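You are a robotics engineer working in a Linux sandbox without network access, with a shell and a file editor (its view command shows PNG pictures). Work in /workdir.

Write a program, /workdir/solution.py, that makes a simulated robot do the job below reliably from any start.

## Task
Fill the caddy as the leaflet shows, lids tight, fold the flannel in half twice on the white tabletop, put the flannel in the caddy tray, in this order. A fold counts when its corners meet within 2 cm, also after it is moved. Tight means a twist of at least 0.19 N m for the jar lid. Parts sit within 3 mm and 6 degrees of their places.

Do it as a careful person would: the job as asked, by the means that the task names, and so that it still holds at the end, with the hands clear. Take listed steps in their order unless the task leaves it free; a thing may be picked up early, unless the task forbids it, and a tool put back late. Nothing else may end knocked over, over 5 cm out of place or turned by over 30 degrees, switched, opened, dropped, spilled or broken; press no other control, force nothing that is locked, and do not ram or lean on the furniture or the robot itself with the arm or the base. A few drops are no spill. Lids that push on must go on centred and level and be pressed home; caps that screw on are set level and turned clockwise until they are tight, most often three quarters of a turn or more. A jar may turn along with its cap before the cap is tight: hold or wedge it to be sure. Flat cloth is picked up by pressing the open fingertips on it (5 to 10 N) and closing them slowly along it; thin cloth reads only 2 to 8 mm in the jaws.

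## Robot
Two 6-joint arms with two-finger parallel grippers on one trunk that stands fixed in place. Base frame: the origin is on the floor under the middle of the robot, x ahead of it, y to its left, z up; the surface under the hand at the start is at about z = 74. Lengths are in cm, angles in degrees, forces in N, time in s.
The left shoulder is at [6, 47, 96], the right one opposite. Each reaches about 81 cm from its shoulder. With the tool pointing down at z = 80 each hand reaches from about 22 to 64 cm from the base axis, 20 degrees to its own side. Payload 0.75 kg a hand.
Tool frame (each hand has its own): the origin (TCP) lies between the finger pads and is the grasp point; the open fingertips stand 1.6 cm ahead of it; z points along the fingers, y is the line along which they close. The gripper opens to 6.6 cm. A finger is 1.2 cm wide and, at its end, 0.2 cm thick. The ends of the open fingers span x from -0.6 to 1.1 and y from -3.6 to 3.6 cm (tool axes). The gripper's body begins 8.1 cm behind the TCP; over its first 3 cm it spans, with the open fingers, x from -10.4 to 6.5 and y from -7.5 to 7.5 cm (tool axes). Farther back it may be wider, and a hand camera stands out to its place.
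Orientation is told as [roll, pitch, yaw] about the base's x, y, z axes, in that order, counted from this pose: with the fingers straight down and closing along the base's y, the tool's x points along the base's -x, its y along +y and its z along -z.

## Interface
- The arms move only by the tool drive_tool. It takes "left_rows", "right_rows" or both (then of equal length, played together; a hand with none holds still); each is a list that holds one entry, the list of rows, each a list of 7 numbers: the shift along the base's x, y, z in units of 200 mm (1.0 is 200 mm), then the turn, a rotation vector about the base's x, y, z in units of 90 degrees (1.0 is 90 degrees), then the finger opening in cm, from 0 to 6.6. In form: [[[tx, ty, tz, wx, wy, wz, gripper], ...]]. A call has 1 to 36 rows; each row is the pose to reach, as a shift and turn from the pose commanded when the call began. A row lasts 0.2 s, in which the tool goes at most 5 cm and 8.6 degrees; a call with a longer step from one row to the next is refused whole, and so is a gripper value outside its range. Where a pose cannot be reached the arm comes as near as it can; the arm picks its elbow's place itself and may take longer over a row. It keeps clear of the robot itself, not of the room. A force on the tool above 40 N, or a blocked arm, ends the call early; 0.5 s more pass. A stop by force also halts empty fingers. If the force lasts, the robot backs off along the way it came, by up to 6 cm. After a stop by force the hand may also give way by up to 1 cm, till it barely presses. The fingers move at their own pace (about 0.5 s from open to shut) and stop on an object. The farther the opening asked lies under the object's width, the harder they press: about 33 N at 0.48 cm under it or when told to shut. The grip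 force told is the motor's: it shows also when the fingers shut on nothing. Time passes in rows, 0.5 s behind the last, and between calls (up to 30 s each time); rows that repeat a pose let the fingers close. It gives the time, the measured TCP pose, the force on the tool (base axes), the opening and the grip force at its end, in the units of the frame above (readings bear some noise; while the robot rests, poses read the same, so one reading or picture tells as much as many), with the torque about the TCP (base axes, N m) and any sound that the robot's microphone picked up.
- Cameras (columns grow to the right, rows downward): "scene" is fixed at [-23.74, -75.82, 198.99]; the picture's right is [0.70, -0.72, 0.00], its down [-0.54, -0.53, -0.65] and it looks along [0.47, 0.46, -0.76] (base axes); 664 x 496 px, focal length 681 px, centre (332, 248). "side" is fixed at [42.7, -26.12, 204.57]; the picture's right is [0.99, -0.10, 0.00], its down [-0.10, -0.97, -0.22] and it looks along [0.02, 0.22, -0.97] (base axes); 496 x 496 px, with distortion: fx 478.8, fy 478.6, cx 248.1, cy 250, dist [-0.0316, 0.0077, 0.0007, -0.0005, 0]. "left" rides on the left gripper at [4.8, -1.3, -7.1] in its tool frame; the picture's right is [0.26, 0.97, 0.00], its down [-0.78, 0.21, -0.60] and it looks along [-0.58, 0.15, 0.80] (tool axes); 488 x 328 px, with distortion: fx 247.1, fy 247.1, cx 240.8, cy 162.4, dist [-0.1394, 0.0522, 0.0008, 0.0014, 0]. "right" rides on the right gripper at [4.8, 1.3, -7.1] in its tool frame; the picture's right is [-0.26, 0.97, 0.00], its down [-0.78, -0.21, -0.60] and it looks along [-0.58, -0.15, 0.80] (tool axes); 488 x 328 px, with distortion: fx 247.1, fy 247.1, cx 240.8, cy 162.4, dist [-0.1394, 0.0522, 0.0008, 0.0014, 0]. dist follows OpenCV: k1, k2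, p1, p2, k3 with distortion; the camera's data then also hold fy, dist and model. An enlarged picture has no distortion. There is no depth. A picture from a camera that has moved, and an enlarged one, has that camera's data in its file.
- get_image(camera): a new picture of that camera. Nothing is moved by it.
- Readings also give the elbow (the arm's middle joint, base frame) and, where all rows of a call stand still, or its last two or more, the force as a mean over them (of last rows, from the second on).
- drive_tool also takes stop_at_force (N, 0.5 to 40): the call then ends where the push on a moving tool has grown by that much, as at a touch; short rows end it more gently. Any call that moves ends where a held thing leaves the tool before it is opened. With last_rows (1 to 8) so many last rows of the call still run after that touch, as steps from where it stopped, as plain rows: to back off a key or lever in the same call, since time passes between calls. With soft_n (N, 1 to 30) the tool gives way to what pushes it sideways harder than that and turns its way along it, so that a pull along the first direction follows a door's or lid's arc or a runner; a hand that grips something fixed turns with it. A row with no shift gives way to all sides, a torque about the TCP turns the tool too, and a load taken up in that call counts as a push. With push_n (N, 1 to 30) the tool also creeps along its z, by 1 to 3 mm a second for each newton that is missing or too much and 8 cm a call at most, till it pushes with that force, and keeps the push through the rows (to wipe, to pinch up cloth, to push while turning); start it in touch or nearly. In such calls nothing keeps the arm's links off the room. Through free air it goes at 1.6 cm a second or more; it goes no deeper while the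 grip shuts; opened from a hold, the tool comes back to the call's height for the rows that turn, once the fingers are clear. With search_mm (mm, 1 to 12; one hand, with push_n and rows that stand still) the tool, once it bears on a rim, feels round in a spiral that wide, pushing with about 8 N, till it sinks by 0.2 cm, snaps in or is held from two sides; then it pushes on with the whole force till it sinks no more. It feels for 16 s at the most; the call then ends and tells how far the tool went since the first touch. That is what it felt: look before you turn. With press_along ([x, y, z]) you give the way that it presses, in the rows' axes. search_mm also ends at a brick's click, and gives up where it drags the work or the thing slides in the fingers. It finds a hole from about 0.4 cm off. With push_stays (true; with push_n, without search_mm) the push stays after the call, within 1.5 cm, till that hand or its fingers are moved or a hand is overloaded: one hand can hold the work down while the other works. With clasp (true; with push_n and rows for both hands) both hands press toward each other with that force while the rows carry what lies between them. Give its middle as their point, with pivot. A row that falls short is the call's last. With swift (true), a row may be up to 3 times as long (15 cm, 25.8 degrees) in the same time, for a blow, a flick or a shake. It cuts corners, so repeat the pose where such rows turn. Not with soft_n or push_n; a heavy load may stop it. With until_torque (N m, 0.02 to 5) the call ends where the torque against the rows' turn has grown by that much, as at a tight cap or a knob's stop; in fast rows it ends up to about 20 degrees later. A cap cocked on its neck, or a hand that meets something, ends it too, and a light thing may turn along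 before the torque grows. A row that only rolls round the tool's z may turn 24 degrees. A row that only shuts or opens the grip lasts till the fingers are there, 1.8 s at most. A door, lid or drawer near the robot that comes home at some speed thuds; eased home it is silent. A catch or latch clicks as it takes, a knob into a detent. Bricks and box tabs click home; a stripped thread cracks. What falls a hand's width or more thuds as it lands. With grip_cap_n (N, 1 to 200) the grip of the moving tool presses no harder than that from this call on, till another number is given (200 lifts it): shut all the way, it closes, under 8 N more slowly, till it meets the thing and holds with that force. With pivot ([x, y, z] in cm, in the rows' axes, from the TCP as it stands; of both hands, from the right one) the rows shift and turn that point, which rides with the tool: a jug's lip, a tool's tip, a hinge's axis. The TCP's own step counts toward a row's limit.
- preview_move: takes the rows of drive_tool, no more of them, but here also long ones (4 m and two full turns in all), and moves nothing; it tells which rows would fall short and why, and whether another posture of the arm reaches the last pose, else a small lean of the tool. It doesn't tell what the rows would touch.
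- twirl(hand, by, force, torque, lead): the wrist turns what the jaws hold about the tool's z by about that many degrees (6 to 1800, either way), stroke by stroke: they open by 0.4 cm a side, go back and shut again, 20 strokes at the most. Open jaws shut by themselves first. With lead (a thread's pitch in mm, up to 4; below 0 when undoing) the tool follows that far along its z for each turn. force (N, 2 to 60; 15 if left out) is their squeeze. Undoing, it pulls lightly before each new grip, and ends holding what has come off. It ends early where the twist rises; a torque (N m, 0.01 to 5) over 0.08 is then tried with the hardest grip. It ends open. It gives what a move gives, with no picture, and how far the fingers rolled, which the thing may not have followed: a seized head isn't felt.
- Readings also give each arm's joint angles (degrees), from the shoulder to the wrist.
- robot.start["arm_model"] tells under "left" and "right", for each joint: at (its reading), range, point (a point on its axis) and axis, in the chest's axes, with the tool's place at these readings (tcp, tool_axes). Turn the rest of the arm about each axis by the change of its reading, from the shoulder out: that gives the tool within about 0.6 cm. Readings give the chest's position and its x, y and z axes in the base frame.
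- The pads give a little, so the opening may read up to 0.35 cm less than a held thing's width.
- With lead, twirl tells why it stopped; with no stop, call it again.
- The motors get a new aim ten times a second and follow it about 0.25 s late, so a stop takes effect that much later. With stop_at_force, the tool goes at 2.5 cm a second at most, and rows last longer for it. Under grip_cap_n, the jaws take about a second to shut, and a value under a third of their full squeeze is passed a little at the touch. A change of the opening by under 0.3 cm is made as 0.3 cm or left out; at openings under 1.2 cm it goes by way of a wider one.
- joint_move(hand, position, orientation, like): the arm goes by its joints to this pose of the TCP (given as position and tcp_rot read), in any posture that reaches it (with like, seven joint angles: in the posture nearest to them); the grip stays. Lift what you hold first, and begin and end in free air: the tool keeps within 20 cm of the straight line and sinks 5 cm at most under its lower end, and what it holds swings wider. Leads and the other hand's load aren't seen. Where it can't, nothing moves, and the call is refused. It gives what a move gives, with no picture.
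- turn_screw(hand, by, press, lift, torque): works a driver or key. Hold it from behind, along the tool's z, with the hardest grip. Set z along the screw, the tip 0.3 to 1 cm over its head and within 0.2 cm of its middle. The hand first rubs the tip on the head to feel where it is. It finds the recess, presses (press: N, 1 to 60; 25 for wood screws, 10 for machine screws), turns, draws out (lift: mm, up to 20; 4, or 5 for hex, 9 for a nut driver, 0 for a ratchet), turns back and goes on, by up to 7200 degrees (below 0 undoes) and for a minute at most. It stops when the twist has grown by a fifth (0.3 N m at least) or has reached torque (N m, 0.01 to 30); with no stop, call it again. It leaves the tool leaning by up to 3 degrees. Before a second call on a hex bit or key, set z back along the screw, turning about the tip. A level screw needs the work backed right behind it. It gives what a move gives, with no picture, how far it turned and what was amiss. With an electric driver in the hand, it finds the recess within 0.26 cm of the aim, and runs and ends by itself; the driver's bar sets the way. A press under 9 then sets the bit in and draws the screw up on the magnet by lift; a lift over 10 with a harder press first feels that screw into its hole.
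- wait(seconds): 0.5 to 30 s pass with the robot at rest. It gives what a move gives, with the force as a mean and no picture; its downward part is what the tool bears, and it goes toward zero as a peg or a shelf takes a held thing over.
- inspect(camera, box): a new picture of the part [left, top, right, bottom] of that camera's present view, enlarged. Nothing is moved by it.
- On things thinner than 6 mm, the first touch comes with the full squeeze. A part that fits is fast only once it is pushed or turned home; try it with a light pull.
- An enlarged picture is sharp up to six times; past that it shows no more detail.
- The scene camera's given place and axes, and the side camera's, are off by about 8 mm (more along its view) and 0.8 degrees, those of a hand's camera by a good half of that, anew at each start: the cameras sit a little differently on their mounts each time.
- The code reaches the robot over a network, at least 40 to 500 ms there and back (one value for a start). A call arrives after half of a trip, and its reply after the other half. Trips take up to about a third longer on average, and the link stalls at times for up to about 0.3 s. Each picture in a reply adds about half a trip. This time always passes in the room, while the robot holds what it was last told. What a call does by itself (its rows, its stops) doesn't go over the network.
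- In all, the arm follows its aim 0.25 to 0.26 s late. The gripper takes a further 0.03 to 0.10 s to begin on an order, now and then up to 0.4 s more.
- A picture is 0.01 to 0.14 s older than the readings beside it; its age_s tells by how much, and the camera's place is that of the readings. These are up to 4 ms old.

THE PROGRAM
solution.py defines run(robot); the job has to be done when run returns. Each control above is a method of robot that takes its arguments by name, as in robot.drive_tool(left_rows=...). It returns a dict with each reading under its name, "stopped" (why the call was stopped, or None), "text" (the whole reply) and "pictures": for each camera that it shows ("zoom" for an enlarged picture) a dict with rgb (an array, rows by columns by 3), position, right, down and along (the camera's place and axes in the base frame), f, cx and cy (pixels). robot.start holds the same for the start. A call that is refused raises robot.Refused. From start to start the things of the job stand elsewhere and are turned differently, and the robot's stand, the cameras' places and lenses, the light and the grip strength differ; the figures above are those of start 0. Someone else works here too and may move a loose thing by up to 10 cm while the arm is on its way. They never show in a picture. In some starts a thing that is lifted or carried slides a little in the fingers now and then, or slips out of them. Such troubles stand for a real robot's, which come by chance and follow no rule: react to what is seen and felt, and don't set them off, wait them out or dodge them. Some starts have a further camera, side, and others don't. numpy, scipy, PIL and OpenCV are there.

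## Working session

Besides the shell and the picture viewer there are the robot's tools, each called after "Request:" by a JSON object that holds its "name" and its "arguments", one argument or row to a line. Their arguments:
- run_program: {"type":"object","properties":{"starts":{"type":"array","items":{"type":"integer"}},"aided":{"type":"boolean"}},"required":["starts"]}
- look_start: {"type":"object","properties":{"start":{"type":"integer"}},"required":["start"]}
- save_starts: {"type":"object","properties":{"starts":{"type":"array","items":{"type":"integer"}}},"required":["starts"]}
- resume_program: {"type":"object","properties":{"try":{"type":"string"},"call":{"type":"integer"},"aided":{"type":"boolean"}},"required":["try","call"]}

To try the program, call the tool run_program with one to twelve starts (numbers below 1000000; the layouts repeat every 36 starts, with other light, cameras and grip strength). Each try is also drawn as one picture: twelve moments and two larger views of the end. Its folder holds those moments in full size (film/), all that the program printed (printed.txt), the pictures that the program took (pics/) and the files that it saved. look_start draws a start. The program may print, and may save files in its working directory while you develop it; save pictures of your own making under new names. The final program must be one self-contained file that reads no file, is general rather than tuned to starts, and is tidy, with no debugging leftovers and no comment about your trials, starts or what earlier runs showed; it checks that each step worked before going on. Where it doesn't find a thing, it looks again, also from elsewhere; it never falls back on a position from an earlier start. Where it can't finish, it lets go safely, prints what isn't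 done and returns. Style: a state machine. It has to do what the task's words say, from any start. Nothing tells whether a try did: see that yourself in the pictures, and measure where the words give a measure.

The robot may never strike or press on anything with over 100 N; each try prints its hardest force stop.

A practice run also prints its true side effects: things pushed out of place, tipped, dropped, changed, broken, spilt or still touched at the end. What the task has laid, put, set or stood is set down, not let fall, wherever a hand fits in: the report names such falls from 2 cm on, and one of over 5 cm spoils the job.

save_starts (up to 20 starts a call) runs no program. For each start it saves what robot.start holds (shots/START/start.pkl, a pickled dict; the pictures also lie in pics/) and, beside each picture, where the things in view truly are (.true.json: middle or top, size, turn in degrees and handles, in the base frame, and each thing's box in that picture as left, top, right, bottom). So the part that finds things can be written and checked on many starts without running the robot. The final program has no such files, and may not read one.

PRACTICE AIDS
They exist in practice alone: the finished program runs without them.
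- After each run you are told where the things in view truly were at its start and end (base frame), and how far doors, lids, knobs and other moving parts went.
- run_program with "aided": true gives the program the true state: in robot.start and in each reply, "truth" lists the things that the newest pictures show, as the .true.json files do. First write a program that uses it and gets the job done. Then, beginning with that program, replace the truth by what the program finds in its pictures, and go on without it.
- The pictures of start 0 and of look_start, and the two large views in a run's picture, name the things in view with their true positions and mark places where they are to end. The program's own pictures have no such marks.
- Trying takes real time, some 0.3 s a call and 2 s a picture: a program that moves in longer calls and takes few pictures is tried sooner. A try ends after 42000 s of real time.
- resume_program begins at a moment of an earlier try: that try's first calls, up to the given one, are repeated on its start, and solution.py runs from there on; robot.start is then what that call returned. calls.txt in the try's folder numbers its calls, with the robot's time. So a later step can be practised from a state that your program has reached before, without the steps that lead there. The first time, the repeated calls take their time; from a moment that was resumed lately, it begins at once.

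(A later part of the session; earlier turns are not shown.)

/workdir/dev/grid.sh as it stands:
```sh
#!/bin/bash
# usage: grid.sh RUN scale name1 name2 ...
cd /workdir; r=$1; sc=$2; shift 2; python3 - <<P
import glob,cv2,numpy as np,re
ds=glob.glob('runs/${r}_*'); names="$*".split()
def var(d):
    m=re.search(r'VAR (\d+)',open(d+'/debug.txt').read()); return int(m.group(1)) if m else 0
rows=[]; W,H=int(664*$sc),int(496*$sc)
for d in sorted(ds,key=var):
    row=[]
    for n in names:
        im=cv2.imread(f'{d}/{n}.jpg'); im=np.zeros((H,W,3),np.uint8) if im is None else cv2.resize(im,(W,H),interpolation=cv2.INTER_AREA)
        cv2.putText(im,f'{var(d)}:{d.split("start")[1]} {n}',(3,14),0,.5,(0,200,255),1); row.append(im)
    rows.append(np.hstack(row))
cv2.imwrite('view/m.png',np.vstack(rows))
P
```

```bash
cd /workdir && ls && ls src dev && cat dev/exp48.py && cat dev/cl15.py
```

```text
__pycache__
cache
dev
pics
runs
shots
solution.py
src
start0
view
dev:
calib0.py
calls.py
cl0.py
cl1.py
cl10.py
cl11.py
cl12.py
cl13.py
cl14.py
cl15.py
cl2.py
cl3.py
cl4.py
cl5.py
cl6.py
cl7.py
cl8.py
cl9.py
common.py
dr.sh
dry.py
exp1.py
exp10.py
exp11.py
exp12.py
exp13.py
exp14.py
exp15.py
exp16.py
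exp17.py
exp18.py
exp19.py
exp2.py
exp20.py
exp21.py
exp22.py
exp23.py
exp24.py
exp25.py
exp26.py
exp27.py
exp28.py
exp29.py
exp3.py
exp30.py
exp31.py
exp32.py
exp33.py
exp34.py
exp35.py
exp36.py
exp37.py
exp38.py
exp39.py
exp4.py
exp40.py
exp41.py
exp42.py
exp43.py
exp44.py
exp45.py
exp46.py
exp47.py
exp48.py
exp5.py
exp6.py
exp7.py
exp8.py
exp9.py
exp_base.py
grid.sh
harness.py
kin0.py
lay.py
lib.py
mk.sh
mk2.sh
mock.py
mont.py
pnp0.py
rect.py
roll.py
show.py
sum.sh
t1.py
t10.py
t2.py
t3.py
t4.py
t5.py
t6.py
t7.py
t8.py
t9.py
tail.py
tf.py
tf2.py
tp.py
tq.py
tq10.py
tq2.py
tq3.py
tq4.py
tq5.py
tq6.py
tq7.py
tq8.py
tq9.py
trace.py
ts.py

src:
00_head.py
10_geometry.py
15_kinematics.py
20_arm.py
30_view.py
35_caddy.py
37_parts.py
40_eyes.py
50_bench.py
55_scout.py
60_handling.py
62_fitting.py
70_outline.py
90_job.py
L1=[dict(lam=25,kind='arc',h=.3),dict(lam=0,kind='drag',h=.3),dict(lam=25,kind='taut',h=.3)]
def main(robot):
    robot=Logged(robot); n=counter(); rig=Rig(robot); eyes=Eyes(rig); bench=Bench(eyes); scout=Scout(rig,eyes,bench); cached_calibration(robot,rig,eyes,scout); dbg('VAR',n)
    C=first_fold2(robot,rig,eyes,scout,L1[n%3:]+L1[:n%3]); G=second_fold3(robot,rig,eyes,C,[dict(lam=25,kind='arc',h=.5)],bias=-.25)
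def gap1(C): return '%.1f/%.1f %.1f/%.1f'%(*(C[3]-C[0])[:2],*(C[2]-C[1])[:2])
def first_fold2(robot,rig,eyes,scout,lays,w=4.0,F=7,rows=2,xend=30,sd=2.5,pull=.3):
    L,A=rig.left,rig.right; C,seen,v=survey_cloth(rig,eyes,scout,(46,5))
    C=drag2(robot,rig,eyes,C); lean=rad(14); both(rig,{k:shifted(k.pose,6*UP) for k in rig.arms}); along=Y
    RS={L:hand_rotation(heading(-along),lean),A:hand_rotation(heading(along),lean)}
    both(rig,{k:[tip_pose(RS[k],spot(C,s,sd)+13*UP)] for k,s in ((L,1),(A,-1))},grip=w); T=truec(robot,eyes); e={}
    for k,s in ((L,1),(A,-1)): D,seen=centre_by_eye(rig,eyes,k,C,X,74.1); e[k]=spot(D,s,sd)
    along=unit(at_height(e[L]-e[A],0)); RS={L:hand_rotation(heading(-along),lean),A:hand_rotation(heading(along),lean)}; fw=np.cross(along,UP)
    hold,a=land(rig,{k:(RS[k],e[k]) for k in e},w,F,pull={L:pull*along,A:-pull*along}); log=[shut(rig,hold,w,rows)]; log.append(((truec(robot,eyes)-T)@fw)[[2,1,0,3]].round(1)); hang=14.85-w/2+.3
    for kw in lays:
        both(rig,{k:tip_pose(RS[k],a[k]+(hang+3.5)*UP) for k in e},1.5)
        paths=lay_two(rig,{L:hand_rotation(-math.pi/2,lean),A:hand_rotation(math.pi/2,lean)},{k:a[k][2] for k in a},(xend,1),-X,length(a[L]-a[A])/2,hang,**kw); log.append('\n  lay %s '%list(kw.values())+gap1(truec(robot,eyes)))
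    let_go(rig,paths,-X); expect([[xend+13.5,1+s*14.8,74] for s in (1,-1,-1,1)]); C=truec(robot,eyes); dbg('GAP1',*log,'END',gap1(C)); along=unit(at_height(C[3]+C[0]-C[2]-C[1],0))
    rotate_strip(rig,C.mean(0)-7*np.cross(along,UP),heading(along),np.array([39.5,1.5,74]),0,9,0); return np.array([[39.5+a*14.85,1.5+b*7.5,74.2] for a,b in ((-1,1),(-1,-1),(1,-1),(1,1))])
def second_fold3(robot,rig,eyes,C,lays,w=6.6,F=11,rows=3,sl=3.0,sr=2.8,lean=22,xend=30,bias=0):
    L,A=rig.left,rig.right; lf=Y; R0={L:hand_rotation(heading(lf),rad(lean),heading(-lf)),A:hand_rotation(heading(-lf),rad(lean),heading(lf))}; sides=((L,1,sl),(A,-1,sr))
    both(rig,{k:tip_pose(R0[k],spot(C,s,d)+13*UP+s*2*lf) for k,s,d in sides},grip=w); T=truec(robot,eyes); e={}; fT=unit(at_height(T[3]+T[0]-T[2]-T[1],0)); fws=[]
    for k,s,d in sides:
        D,seen=centre_by_eye(rig,eyes,k,C,X,74.2); edge=(D[3],D[0]) if s>0 else (D[2],D[1]); f=unit(edge[0]-edge[1]); fws.append(f); e[k]=np.mean(edge,0)-s*d*np.cross(UP,f)+bias*f
    fw=unit(sum(fws)); lf=np.cross(UP,fw); RS={k:rot_z(heading(fw))@R0[k] for k in e}
    hold,a=land(rig,{k:(RS[k],e[k]) for k in e},w,F,73.9); log=['e %.2f %.2f off %.2f'%(*[(tip(k)-T.mean(0))@fT for k in e],(T[2]+T[3]-T[0]-T[1])@fT/2),shut(rig,hold,w,rows)]; log.append(((truec(robot,eyes)-T)@fw)[[2,1,0,3]].round(1))
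    hang=14.85-w/2+.3; RS2={k:hand_rotation(s*math.pi/2,rad(lean),-s*math.pi/2) for k,s in ((L,1),(A,-1))}
    for i,kw in enumerate(lays):
        both(rig,{k:tip_pose(RS[k],a[k]+(hang+3.5)*UP) for k in e},1.5); D=truec(robot,eyes); log.append('\n  hang z%s y%s'%((D-D[1])[[2,0,3],2].round(1),(D-D[1])[[2,0,3],1].round(1)))
        paths=lay_two(rig,RS2,{k:a[k][2] for k in a},(xend,1.5),-X,length(a[L]-a[A])/2+.05,hang,**kw); log.append('%s '%list(kw.values())+rel(truec(robot,eyes),-X))
    let_go(rig,paths,-X); away(rig)
    c=np.array([xend+12,-6,74]); expect([c]*4,[c,c-14.8*X,c+14.8*(Y-X),c+14.8*Y]); G=truec(robot,eyes); save('t4',eyes.look('scene',c+7*(Y-X),12)); dbg('FOLD2',*log,'END',rel(G,-X)); return G
```

Request:
{"name": "run_program", "arguments": {
  "starts": [33,105,141,177,213,249],
  "aided": true
}}

```text
start 33: the program ran to its end; ended at 162 s after 72 calls; force stops 0; side effects: none; picture: runs/064_start33/film.png
truly, at the start (base frame, cm): caddy middle [46.9, -31.0, 75.5], turned 70.0 degrees; soaking jar middle [32.6, 28.0, 76.8], turned -9.0 degrees; ring sieve middle [32.9, 40.0, 76.3], turned 20.0 degrees; silver wash bottle middle [48.6, 54.4, 78.5], turned 135.0 degrees; eye loupe middle [44.2, 34.2, 76.2], turned -122.0 degrees; ring brush middle [26.3, 32.2, 78.5], turned -59.0 degrees; jar lid middle [54.0, 41.6, 74.7], turned 42.0 degrees; bottle cap middle [50.0, 23.3, 75.0], turned -127.0 degrees; flannel middle [47.0, 6.3, 74.2], its own corners [[30.8, 19.1, 74.1], [33.7, -9.3, 74.3], [63.2, -6.6, 74.1], [60.5, 21.9, 74.1]], 97% lying open; white tabletop top [56.2, 7.5, 74.0], turned -90.0 degrees; caddy tray top [42.6, -29.5, 74.8], turned 70.0 degrees
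truly, at the end (base frame, cm): caddy middle [46.9, -31.0, 75.5], turned 70.0 degrees; soaking jar middle [32.6, 28.0, 76.8], turned -9.0 degrees; ring sieve middle [32.9, 40.0, 76.3], turned 20.0 degrees; silver wash bottle middle [48.6, 54.4, 78.5], turned 135.0 degrees; eye loupe middle [44.2, 34.2, 76.2], turned -122.0 degrees; ring brush middle [26.3, 32.2, 78.5], turned -59.0 degrees; jar lid middle [54.0, 41.6, 74.7], turned 42.0 degrees; bottle cap middle [50.0, 23.3, 75.0], turned -127.0 degrees; flannel middle [34.8, 1.0, 74.4], its own corners [[43.6, -4.6, 74.1], [41.1, -6.4, 74.3], [40.3, -7.0, 74.1], [42.2, -5.5, 74.4]], 28% lying open; white tabletop top [56.2, 7.5, 74.0], turned -90.0 degrees; caddy tray top [42.6, -29.5, 74.8], turned 70.0 degrees

start 105: the program ran to its end; ended at 161 s after 72 calls; force stops 0; side effects: none; picture: runs/064_start105/film.png
truly, at the start (base frame, cm): caddy middle [46.9, -31.1, 75.5], turned 70.0 degrees; soaking jar middle [32.6, 27.9, 76.8], turned -9.0 degrees; ring sieve middle [32.9, 40.0, 76.3], turned 20.0 degrees; silver wash bottle middle [48.6, 54.3, 78.5], turned 135.0 degrees; eye loupe middle [44.2, 34.2, 76.2], turned -122.0 degrees; ring brush middle [26.3, 32.2, 78.5], turned -59.0 degrees; jar lid middle [54.0, 41.6, 74.7], turned 42.0 degrees; bottle cap middle [50.0, 23.3, 75.0], turned -127.0 degrees; flannel middle [47.0, 6.3, 74.2], its own corners [[30.8, 19.1, 74.1], [33.6, -9.3, 74.3], [63.2, -6.6, 74.1], [60.5, 21.9, 74.1]], 97% lying open; white tabletop top [56.2, 7.5, 74.0], turned -90.0 degrees; caddy tray top [42.6, -29.5, 74.8], turned 70.0 degrees
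truly, at the end (base frame, cm): caddy middle [46.9, -31.1, 75.5], turned 70.0 degrees; soaking jar middle [32.6, 27.9, 76.8], turned -9.0 degrees; ring sieve middle [32.9, 40.0, 76.3], turned 20.0 degrees; silver wash bottle middle [48.6, 54.3, 78.5], turned 135.0 degrees; eye loupe middle [44.2, 34.2, 76.2], turned -122.0 degrees; ring brush middle [26.3, 32.2, 78.5], turned -59.0 degrees; jar lid middle [54.0, 41.6, 74.7], turned 42.0 degrees; bottle cap middle [50.0, 23.3, 75.0], turned -127.0 degrees; flannel middle [34.6, 1.1, 74.5], its own corners [[41.4, -6.3, 74.3], [40.9, -6.4, 74.2], [40.0, -6.5, 74.1], [41.7, -6.4, 74.5]], 26% lying open; white tabletop top [56.2, 7.5, 74.0], turned -90.0 degrees; caddy tray top [42.6, -29.5, 74.8], turned 70.0 degrees

start 141: the program ran to its end; ended at 182 s after 73 calls; force stops 0; side effects: none; picture: runs/064_start141/film.png
truly, at the start (base frame, cm): caddy middle [46.9, -31.1, 75.5], turned 70.0 degrees; soaking jar middle [32.6, 27.9, 76.8], turned -9.0 degrees; ring sieve middle [32.9, 40.0, 76.3], turned 20.0 degrees; silver wash bottle middle [48.6, 54.3, 78.5], turned 135.0 degrees; eye loupe middle [44.2, 34.2, 76.2], turned -122.0 degrees; ring brush middle [26.3, 32.2, 78.5], turned -59.0 degrees; jar lid middle [54.0, 41.6, 74.7], turned 42.0 degrees; bottle cap middle [50.0, 23.3, 75.0], turned -127.0 degrees; flannel middle [47.0, 6.3, 74.2], its own corners [[30.8, 19.1, 74.1], [33.6, -9.3, 74.3], [63.2, -6.6, 74.1], [60.5, 21.9, 74.1]], 97% lying open; white tabletop top [56.2, 7.5, 74.0], turned -90.0 degrees; caddy tray top [42.6, -29.5, 74.8], turned 70.0 degrees
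truly, at the end (base frame, cm): caddy middle [46.9, -31.1, 75.5], turned 70.0 degrees; soaking jar middle [32.6, 27.9, 76.8], turned -9.0 degrees; ring sieve middle [32.9, 40.0, 76.3], turned 20.0 degrees; silver wash bottle middle [48.6, 54.3, 78.5], turned 135.0 degrees; eye loupe middle [44.2, 34.2, 76.2], turned -122.0 degrees; ring brush middle [26.3, 32.2, 78.5], turned -59.0 degrees; jar lid middle [54.0, 41.6, 74.7], turned 42.0 degrees; bottle cap middle [50.0, 23.3, 75.0], turned -127.0 degrees; flannel middle [34.8, 1.1, 74.5], its own corners [[41.7, -5.8, 74.3], [43.9, -4.0, 74.5], [40.0, -7.6, 74.1], [41.7, -6.1, 74.5]], 28% lying open; white tabletop top [56.2, 7.5, 74.0], turned -90.0 degrees; caddy tray top [42.6, -29.5, 74.8], turned 70.0 degrees

start 177: the program ran to its end; ended at 162 s after 73 calls; force stops 0; side effects: none; picture: runs/064_start177/film.png
truly, at the start (base frame, cm): caddy middle [46.9, -31.1, 75.5], turned 70.0 degrees; soaking jar middle [32.6, 27.9, 76.8], turned -9.0 degrees; ring sieve middle [32.9, 40.0, 76.3], turned 20.0 degrees; silver wash bottle middle [48.6, 54.3, 78.5], turned 135.0 degrees; eye loupe middle [44.2, 34.2, 76.2], turned -122.0 degrees; ring brush middle [26.3, 32.2, 78.5], turned -59.0 degrees; jar lid middle [54.0, 41.6, 74.7], turned 42.0 degrees; bottle cap middle [50.0, 23.3, 75.0], turned -127.0 degrees; flannel middle [47.0, 6.3, 74.2], its own corners [[30.8, 19.1, 74.1], [33.6, -9.3, 74.3], [63.2, -6.6, 74.1], [60.5, 21.9, 74.1]], 97% lying open; white tabletop top [56.2, 7.5, 74.0], turned -90.0 degrees; caddy tray top [42.6, -29.5, 74.8], turned 70.0 degrees
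truly, at the end (base frame, cm): caddy middle [46.9, -31.1, 75.5], turned 70.0 degrees; soaking jar middle [32.6, 27.9, 76.8], turned -9.0 degrees; ring sieve middle [32.9, 40.0, 76.3], turned 20.0 degrees; silver wash bottle middle [48.6, 54.3, 78.5], turned 135.0 degrees; eye loupe middle [44.2, 34.2, 76.2], turned -122.0 degrees; ring brush middle [26.3, 32.2, 78.5], turned -59.0 degrees; jar lid middle [54.0, 41.6, 74.7], turned 42.0 degrees; bottle cap middle [50.0, 23.3, 75.0], turned -127.0 degrees; flannel middle [34.8, 1.1, 74.5], its own corners [[42.0, -6.1, 74.1], [42.0, -4.8, 74.1], [40.1, -6.6, 74.1], [42.2, -6.1, 74.2]], 27% lying open; white tabletop top [56.2, 7.5, 74.0], turned -90.0 degrees; caddy tray top [42.6, -29.5, 74.8], turned 70.0 degrees

start 213: the program ran to its end; ended at 176 s after 74 calls; force stops 0; side effects: none; picture: runs/064_start213/film.png
truly, at the start (base frame, cm): caddy middle [46.9, -31.0, 75.5], turned 70.0 degrees; soaking jar middle [32.6, 28.0, 76.8], turned -9.0 degrees; ring sieve middle [32.9, 40.0, 76.3], turned 20.0 degrees; silver wash bottle middle [48.6, 54.4, 78.5], turned 135.0 degrees; eye loupe middle [44.2, 34.2, 76.2], turned -122.0 degrees; ring brush middle [26.3, 32.2, 78.5], turned -59.0 degrees; jar lid middle [54.0, 41.6, 74.7], turned 42.0 degrees; bottle cap middle [50.0, 23.3, 75.0], turned -127.0 degrees; flannel middle [47.0, 6.3, 74.2], its own corners [[30.8, 19.1, 74.1], [33.7, -9.3, 74.3], [63.2, -6.6, 74.1], [60.5, 21.9, 74.1]], 97% lying open; white tabletop top [56.2, 7.5, 74.0], turned -90.0 degrees; caddy tray top [42.6, -29.5, 74.8], turned 70.0 degrees
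truly, at the end (base frame, cm): caddy middle [46.9, -31.0, 75.5], turned 70.0 degrees; soaking jar middle [32.6, 28.0, 76.8], turned -9.0 degrees; ring sieve middle [32.9, 40.0, 76.3], turned 20.0 degrees; silver wash bottle middle [48.6, 54.4, 78.5], turned 135.0 degrees; eye loupe middle [44.2, 34.2, 76.2], turned -122.0 degrees; ring brush middle [26.3, 32.2, 78.5], turned -59.0 degrees; jar lid middle [54.0, 41.6, 74.7], turned 42.0 degrees; bottle cap middle [50.0, 23.3, 75.0], turned -127.0 degrees; flannel middle [34.6, 1.6, 74.4], its own corners [[42.9, -4.5, 74.4], [42.7, -4.3, 74.2], [40.6, -5.9, 74.1], [41.5, -5.7, 74.6]], 26% lying open; white tabletop top [56.2, 7.5, 74.0], turned -90.0 degrees; caddy tray top [42.6, -29.5, 74.8], turned 70.0 degrees

start 249: the program ran to its end; ended at 171 s after 75 calls; force stops 0; side effects: none; picture: runs/064_start249/film.png
truly, at the start (base frame, cm): caddy middle [46.9, -31.0, 75.5], turned 70.0 degrees; soaking jar middle [32.6, 28.0, 76.8], turned -9.0 degrees; ring sieve middle [32.9, 40.0, 76.3], turned 20.0 degrees; silver wash bottle middle [48.6, 54.4, 78.5], turned 135.0 degrees; eye loupe middle [44.2, 34.2, 76.2], turned -122.0 degrees; ring brush middle [26.3, 32.2, 78.5], turned -59.0 degrees; jar lid middle [54.0, 41.6, 74.7], turned 42.0 degrees; bottle cap middle [50.0, 23.3, 75.0], turned -127.0 degrees; flannel middle [47.0, 6.3, 74.2], its own corners [[30.8, 19.1, 74.1], [33.7, -9.3, 74.3], [63.2, -6.6, 74.1], [60.5, 21.9, 74.1]], 97% lying open; white tabletop top [56.2, 7.5, 74.0], turned -90.0 degrees; caddy tray top [42.6, -29.5, 74.8], turned 70.0 degrees
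truly, at the end (base frame, cm): caddy middle [46.9, -31.0, 75.5], turned 70.0 degrees; soaking jar middle [32.6, 28.0, 76.8], turned -9.0 degrees; ring sieve middle [32.9, 40.0, 76.3], turned 20.0 degrees; silver wash bottle middle [48.6, 54.4, 78.5], turned 135.0 degrees; eye loupe middle [44.2, 34.2, 76.2], turned -122.0 degrees; ring brush middle [26.3, 32.2, 78.5], turned -59.0 degrees; jar lid middle [54.0, 41.6, 74.7], turned 42.0 degrees; bottle cap middle [50.0, 23.3, 75.0], turned -127.0 degrees; flannel middle [34.7, 1.1, 74.4], its own corners [[43.0, -5.0, 74.3], [42.9, -4.8, 74.1], [40.8, -6.2, 74.1], [41.8, -5.8, 74.5]], 27% lying open; white tabletop top [56.2, 7.5, 74.0], turned -90.0 degrees; caddy tray top [42.6, -29.5, 74.8], turned 70.0 degrees
```

```bash
cd /workdir && for d in runs/064_*; do echo $d; grep -E 'GAP1|lay |FOLD2|hang|STOP|CRASH' $d/debug.txt | cut -c1-190; done; dev/grid.sh 064 0.45 t4
```

```text
runs/064_start105
GAP1 l0.22 r0.20 [-1.9  1.7  1.9 -1.6] 
  lay [25, 'arc', 0.3] 0.1/0.4 0.3/0.3 
  lay [0, 'drag', 0.3] 0.3/0.3 0.2/0.2 
  lay [25, 'taut', 0.3] 0.2/0.4 0.2/0.2 END 0.3/0.4 0.2/0.2
FOLD2 e -0.04 -0.02 off 0.29 l0.42 r0.39 [ 3.1  3.1 -3.1 -3.4] 
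  hang z[ 0.1 -0.4 -0.1] y[0.  0.6 0.3] [25, 'arc', 0.5] -1.0/-0.2 0.5/-0.0 0.7/-0.1 s1.75 END -0.9/-0.1 0.5/0.1 0.8/-0.0 s1.75
runs/064_start141
GAP1 l0.22 r0.22 [-1.5  1.9  1.7 -1.8] 
  lay [0, 'drag', 0.3] 0.3/0.1 0.3/0.2 
  lay [25, 'taut', 0.3] 0.3/0.3 0.8/0.3 
  lay [25, 'arc', 0.3] 0.2/0.2 0.5/0.2 END 0.1/0.2 0.5/0.2
FOLD2 e -0.10 -0.31 off 0.18 Sl0.35 r0.40 [ 3.   0.8 -2.9 -3. ] 
  hang z[3.4 2.9 3. ] y[-3.1 -1.5 -1.6] [25, 'arc', 0.5] -4.0/-3.5 -2.4/-1.7 -2.4/-2.1 s5.33 END -3.9/-3.6 -2.2/-1.8 -2.2/-2.1 s5.32
runs/064_start177
GAP1 l0.21 r0.23 [-1.6  1.8  1.9 -1.5] 
  lay [25, 'taut', 0.3] 0.4/0.2 0.3/0.1 
  lay [25, 'arc', 0.3] 0.1/0.2 0.0/0.0 
  lay [0, 'drag', 0.3] 0.2/0.3 0.3/0.1 END 0.3/0.3 0.3/0.1
FOLD2 e -0.06 -0.25 off 0.18 l0.34 r1.05 [ 2.6  2.6 -2.6 -2.6] 
  hang z[1.9 1.3 1.1] y[-2.1 -1.4 -1.5] [25, 'arc', 0.5] -1.9/-1.8 -0.1/-1.3 0.1/-1.4 s2.62 END -1.9/-1.8 -0.0/-1.3 0.2/-1.3 s2.62
runs/064_start213
GAP1 l0.19 r0.19 [-2.2  1.3  2.  -1.4] 
  lay [0, 'drag', 0.3] 0.6/0.3 0.5/0.4 
  lay [25, 'taut', 0.3] 0.5/0.3 0.2/0.2 
  lay [25, 'arc', 0.3] 0.1/0.6 0.4/0.4 END 0.2/0.6 0.4/0.4
FOLD2 e -0.02 -0.09 off 0.44 SSl0.41 r0.38 [ 3.1  2.4 -1.7 -3.6] 
  hang z[1.8 0.1 1.5] y[-1.7 -0.3 -1.1] [25, 'arc', 0.5] -2.1/-1.6 0.3/-0.3 -1.3/-1.4 s2.74 END -2.1/-1.6 0.2/-0.2 -1.2/-1.4 s2.71
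runs/064_start249
GAP1 l0.21 r0.21 [-1.8  1.6  2.  -1.4] 
  lay [25, 'taut', 0.3] 0.3/0.4 0.2/0.2 
  lay [25, 'arc', 0.3] 0.0/0.4 0.2/0.2 
  lay [0, 'drag', 0.3] 0.2/0.3 0.2/0.3 END 0.3/0.3 0.2/0.3
FOLD2 e -0.02 -0.52 off 0.29 SSl0.43 r0.30 [ 2.7  1.8 -1.5 -3.5] 
  hang z[1.8 0.1 1.8] y[-1.5 -0.2 -1. ] [25, 'arc', 0.5] -2.1/-1.3 0.1/-0.2 -1.2/-1.0 s2.47 END -2.1/-1.4 0.1/-0.2 -1.1/-1.0 s2.52
runs/064_start33
GAP1 l0.21 r0.20 [-1.7  1.8  2.  -1.4] 
  lay [25, 'arc', 0.3] 0.1/0.4 0.3/0.3 
  lay [0, 'drag', 0.3] 0.2/0.3 0.3/0.2 
  lay [25, 'taut', 0.3] 0.2/0.4 0.2/0.3 END 0.2/0.4 0.2/0.2
FOLD2 e 0.01 -0.18 off 0.29 Sl0.41 r0.35 [ 4.3  4.3 -2.  -3.7] 
  hang z[ 0.4 -2.2 -0.8] y[-0.8  1.4  0.8] [25, 'arc', 0.5] -0.7/-0.7 2.6/1.7 1.1/0.8 s4.08 END -0.8/-0.6 2.5/1.8 1.1/0.9 s4.08
```

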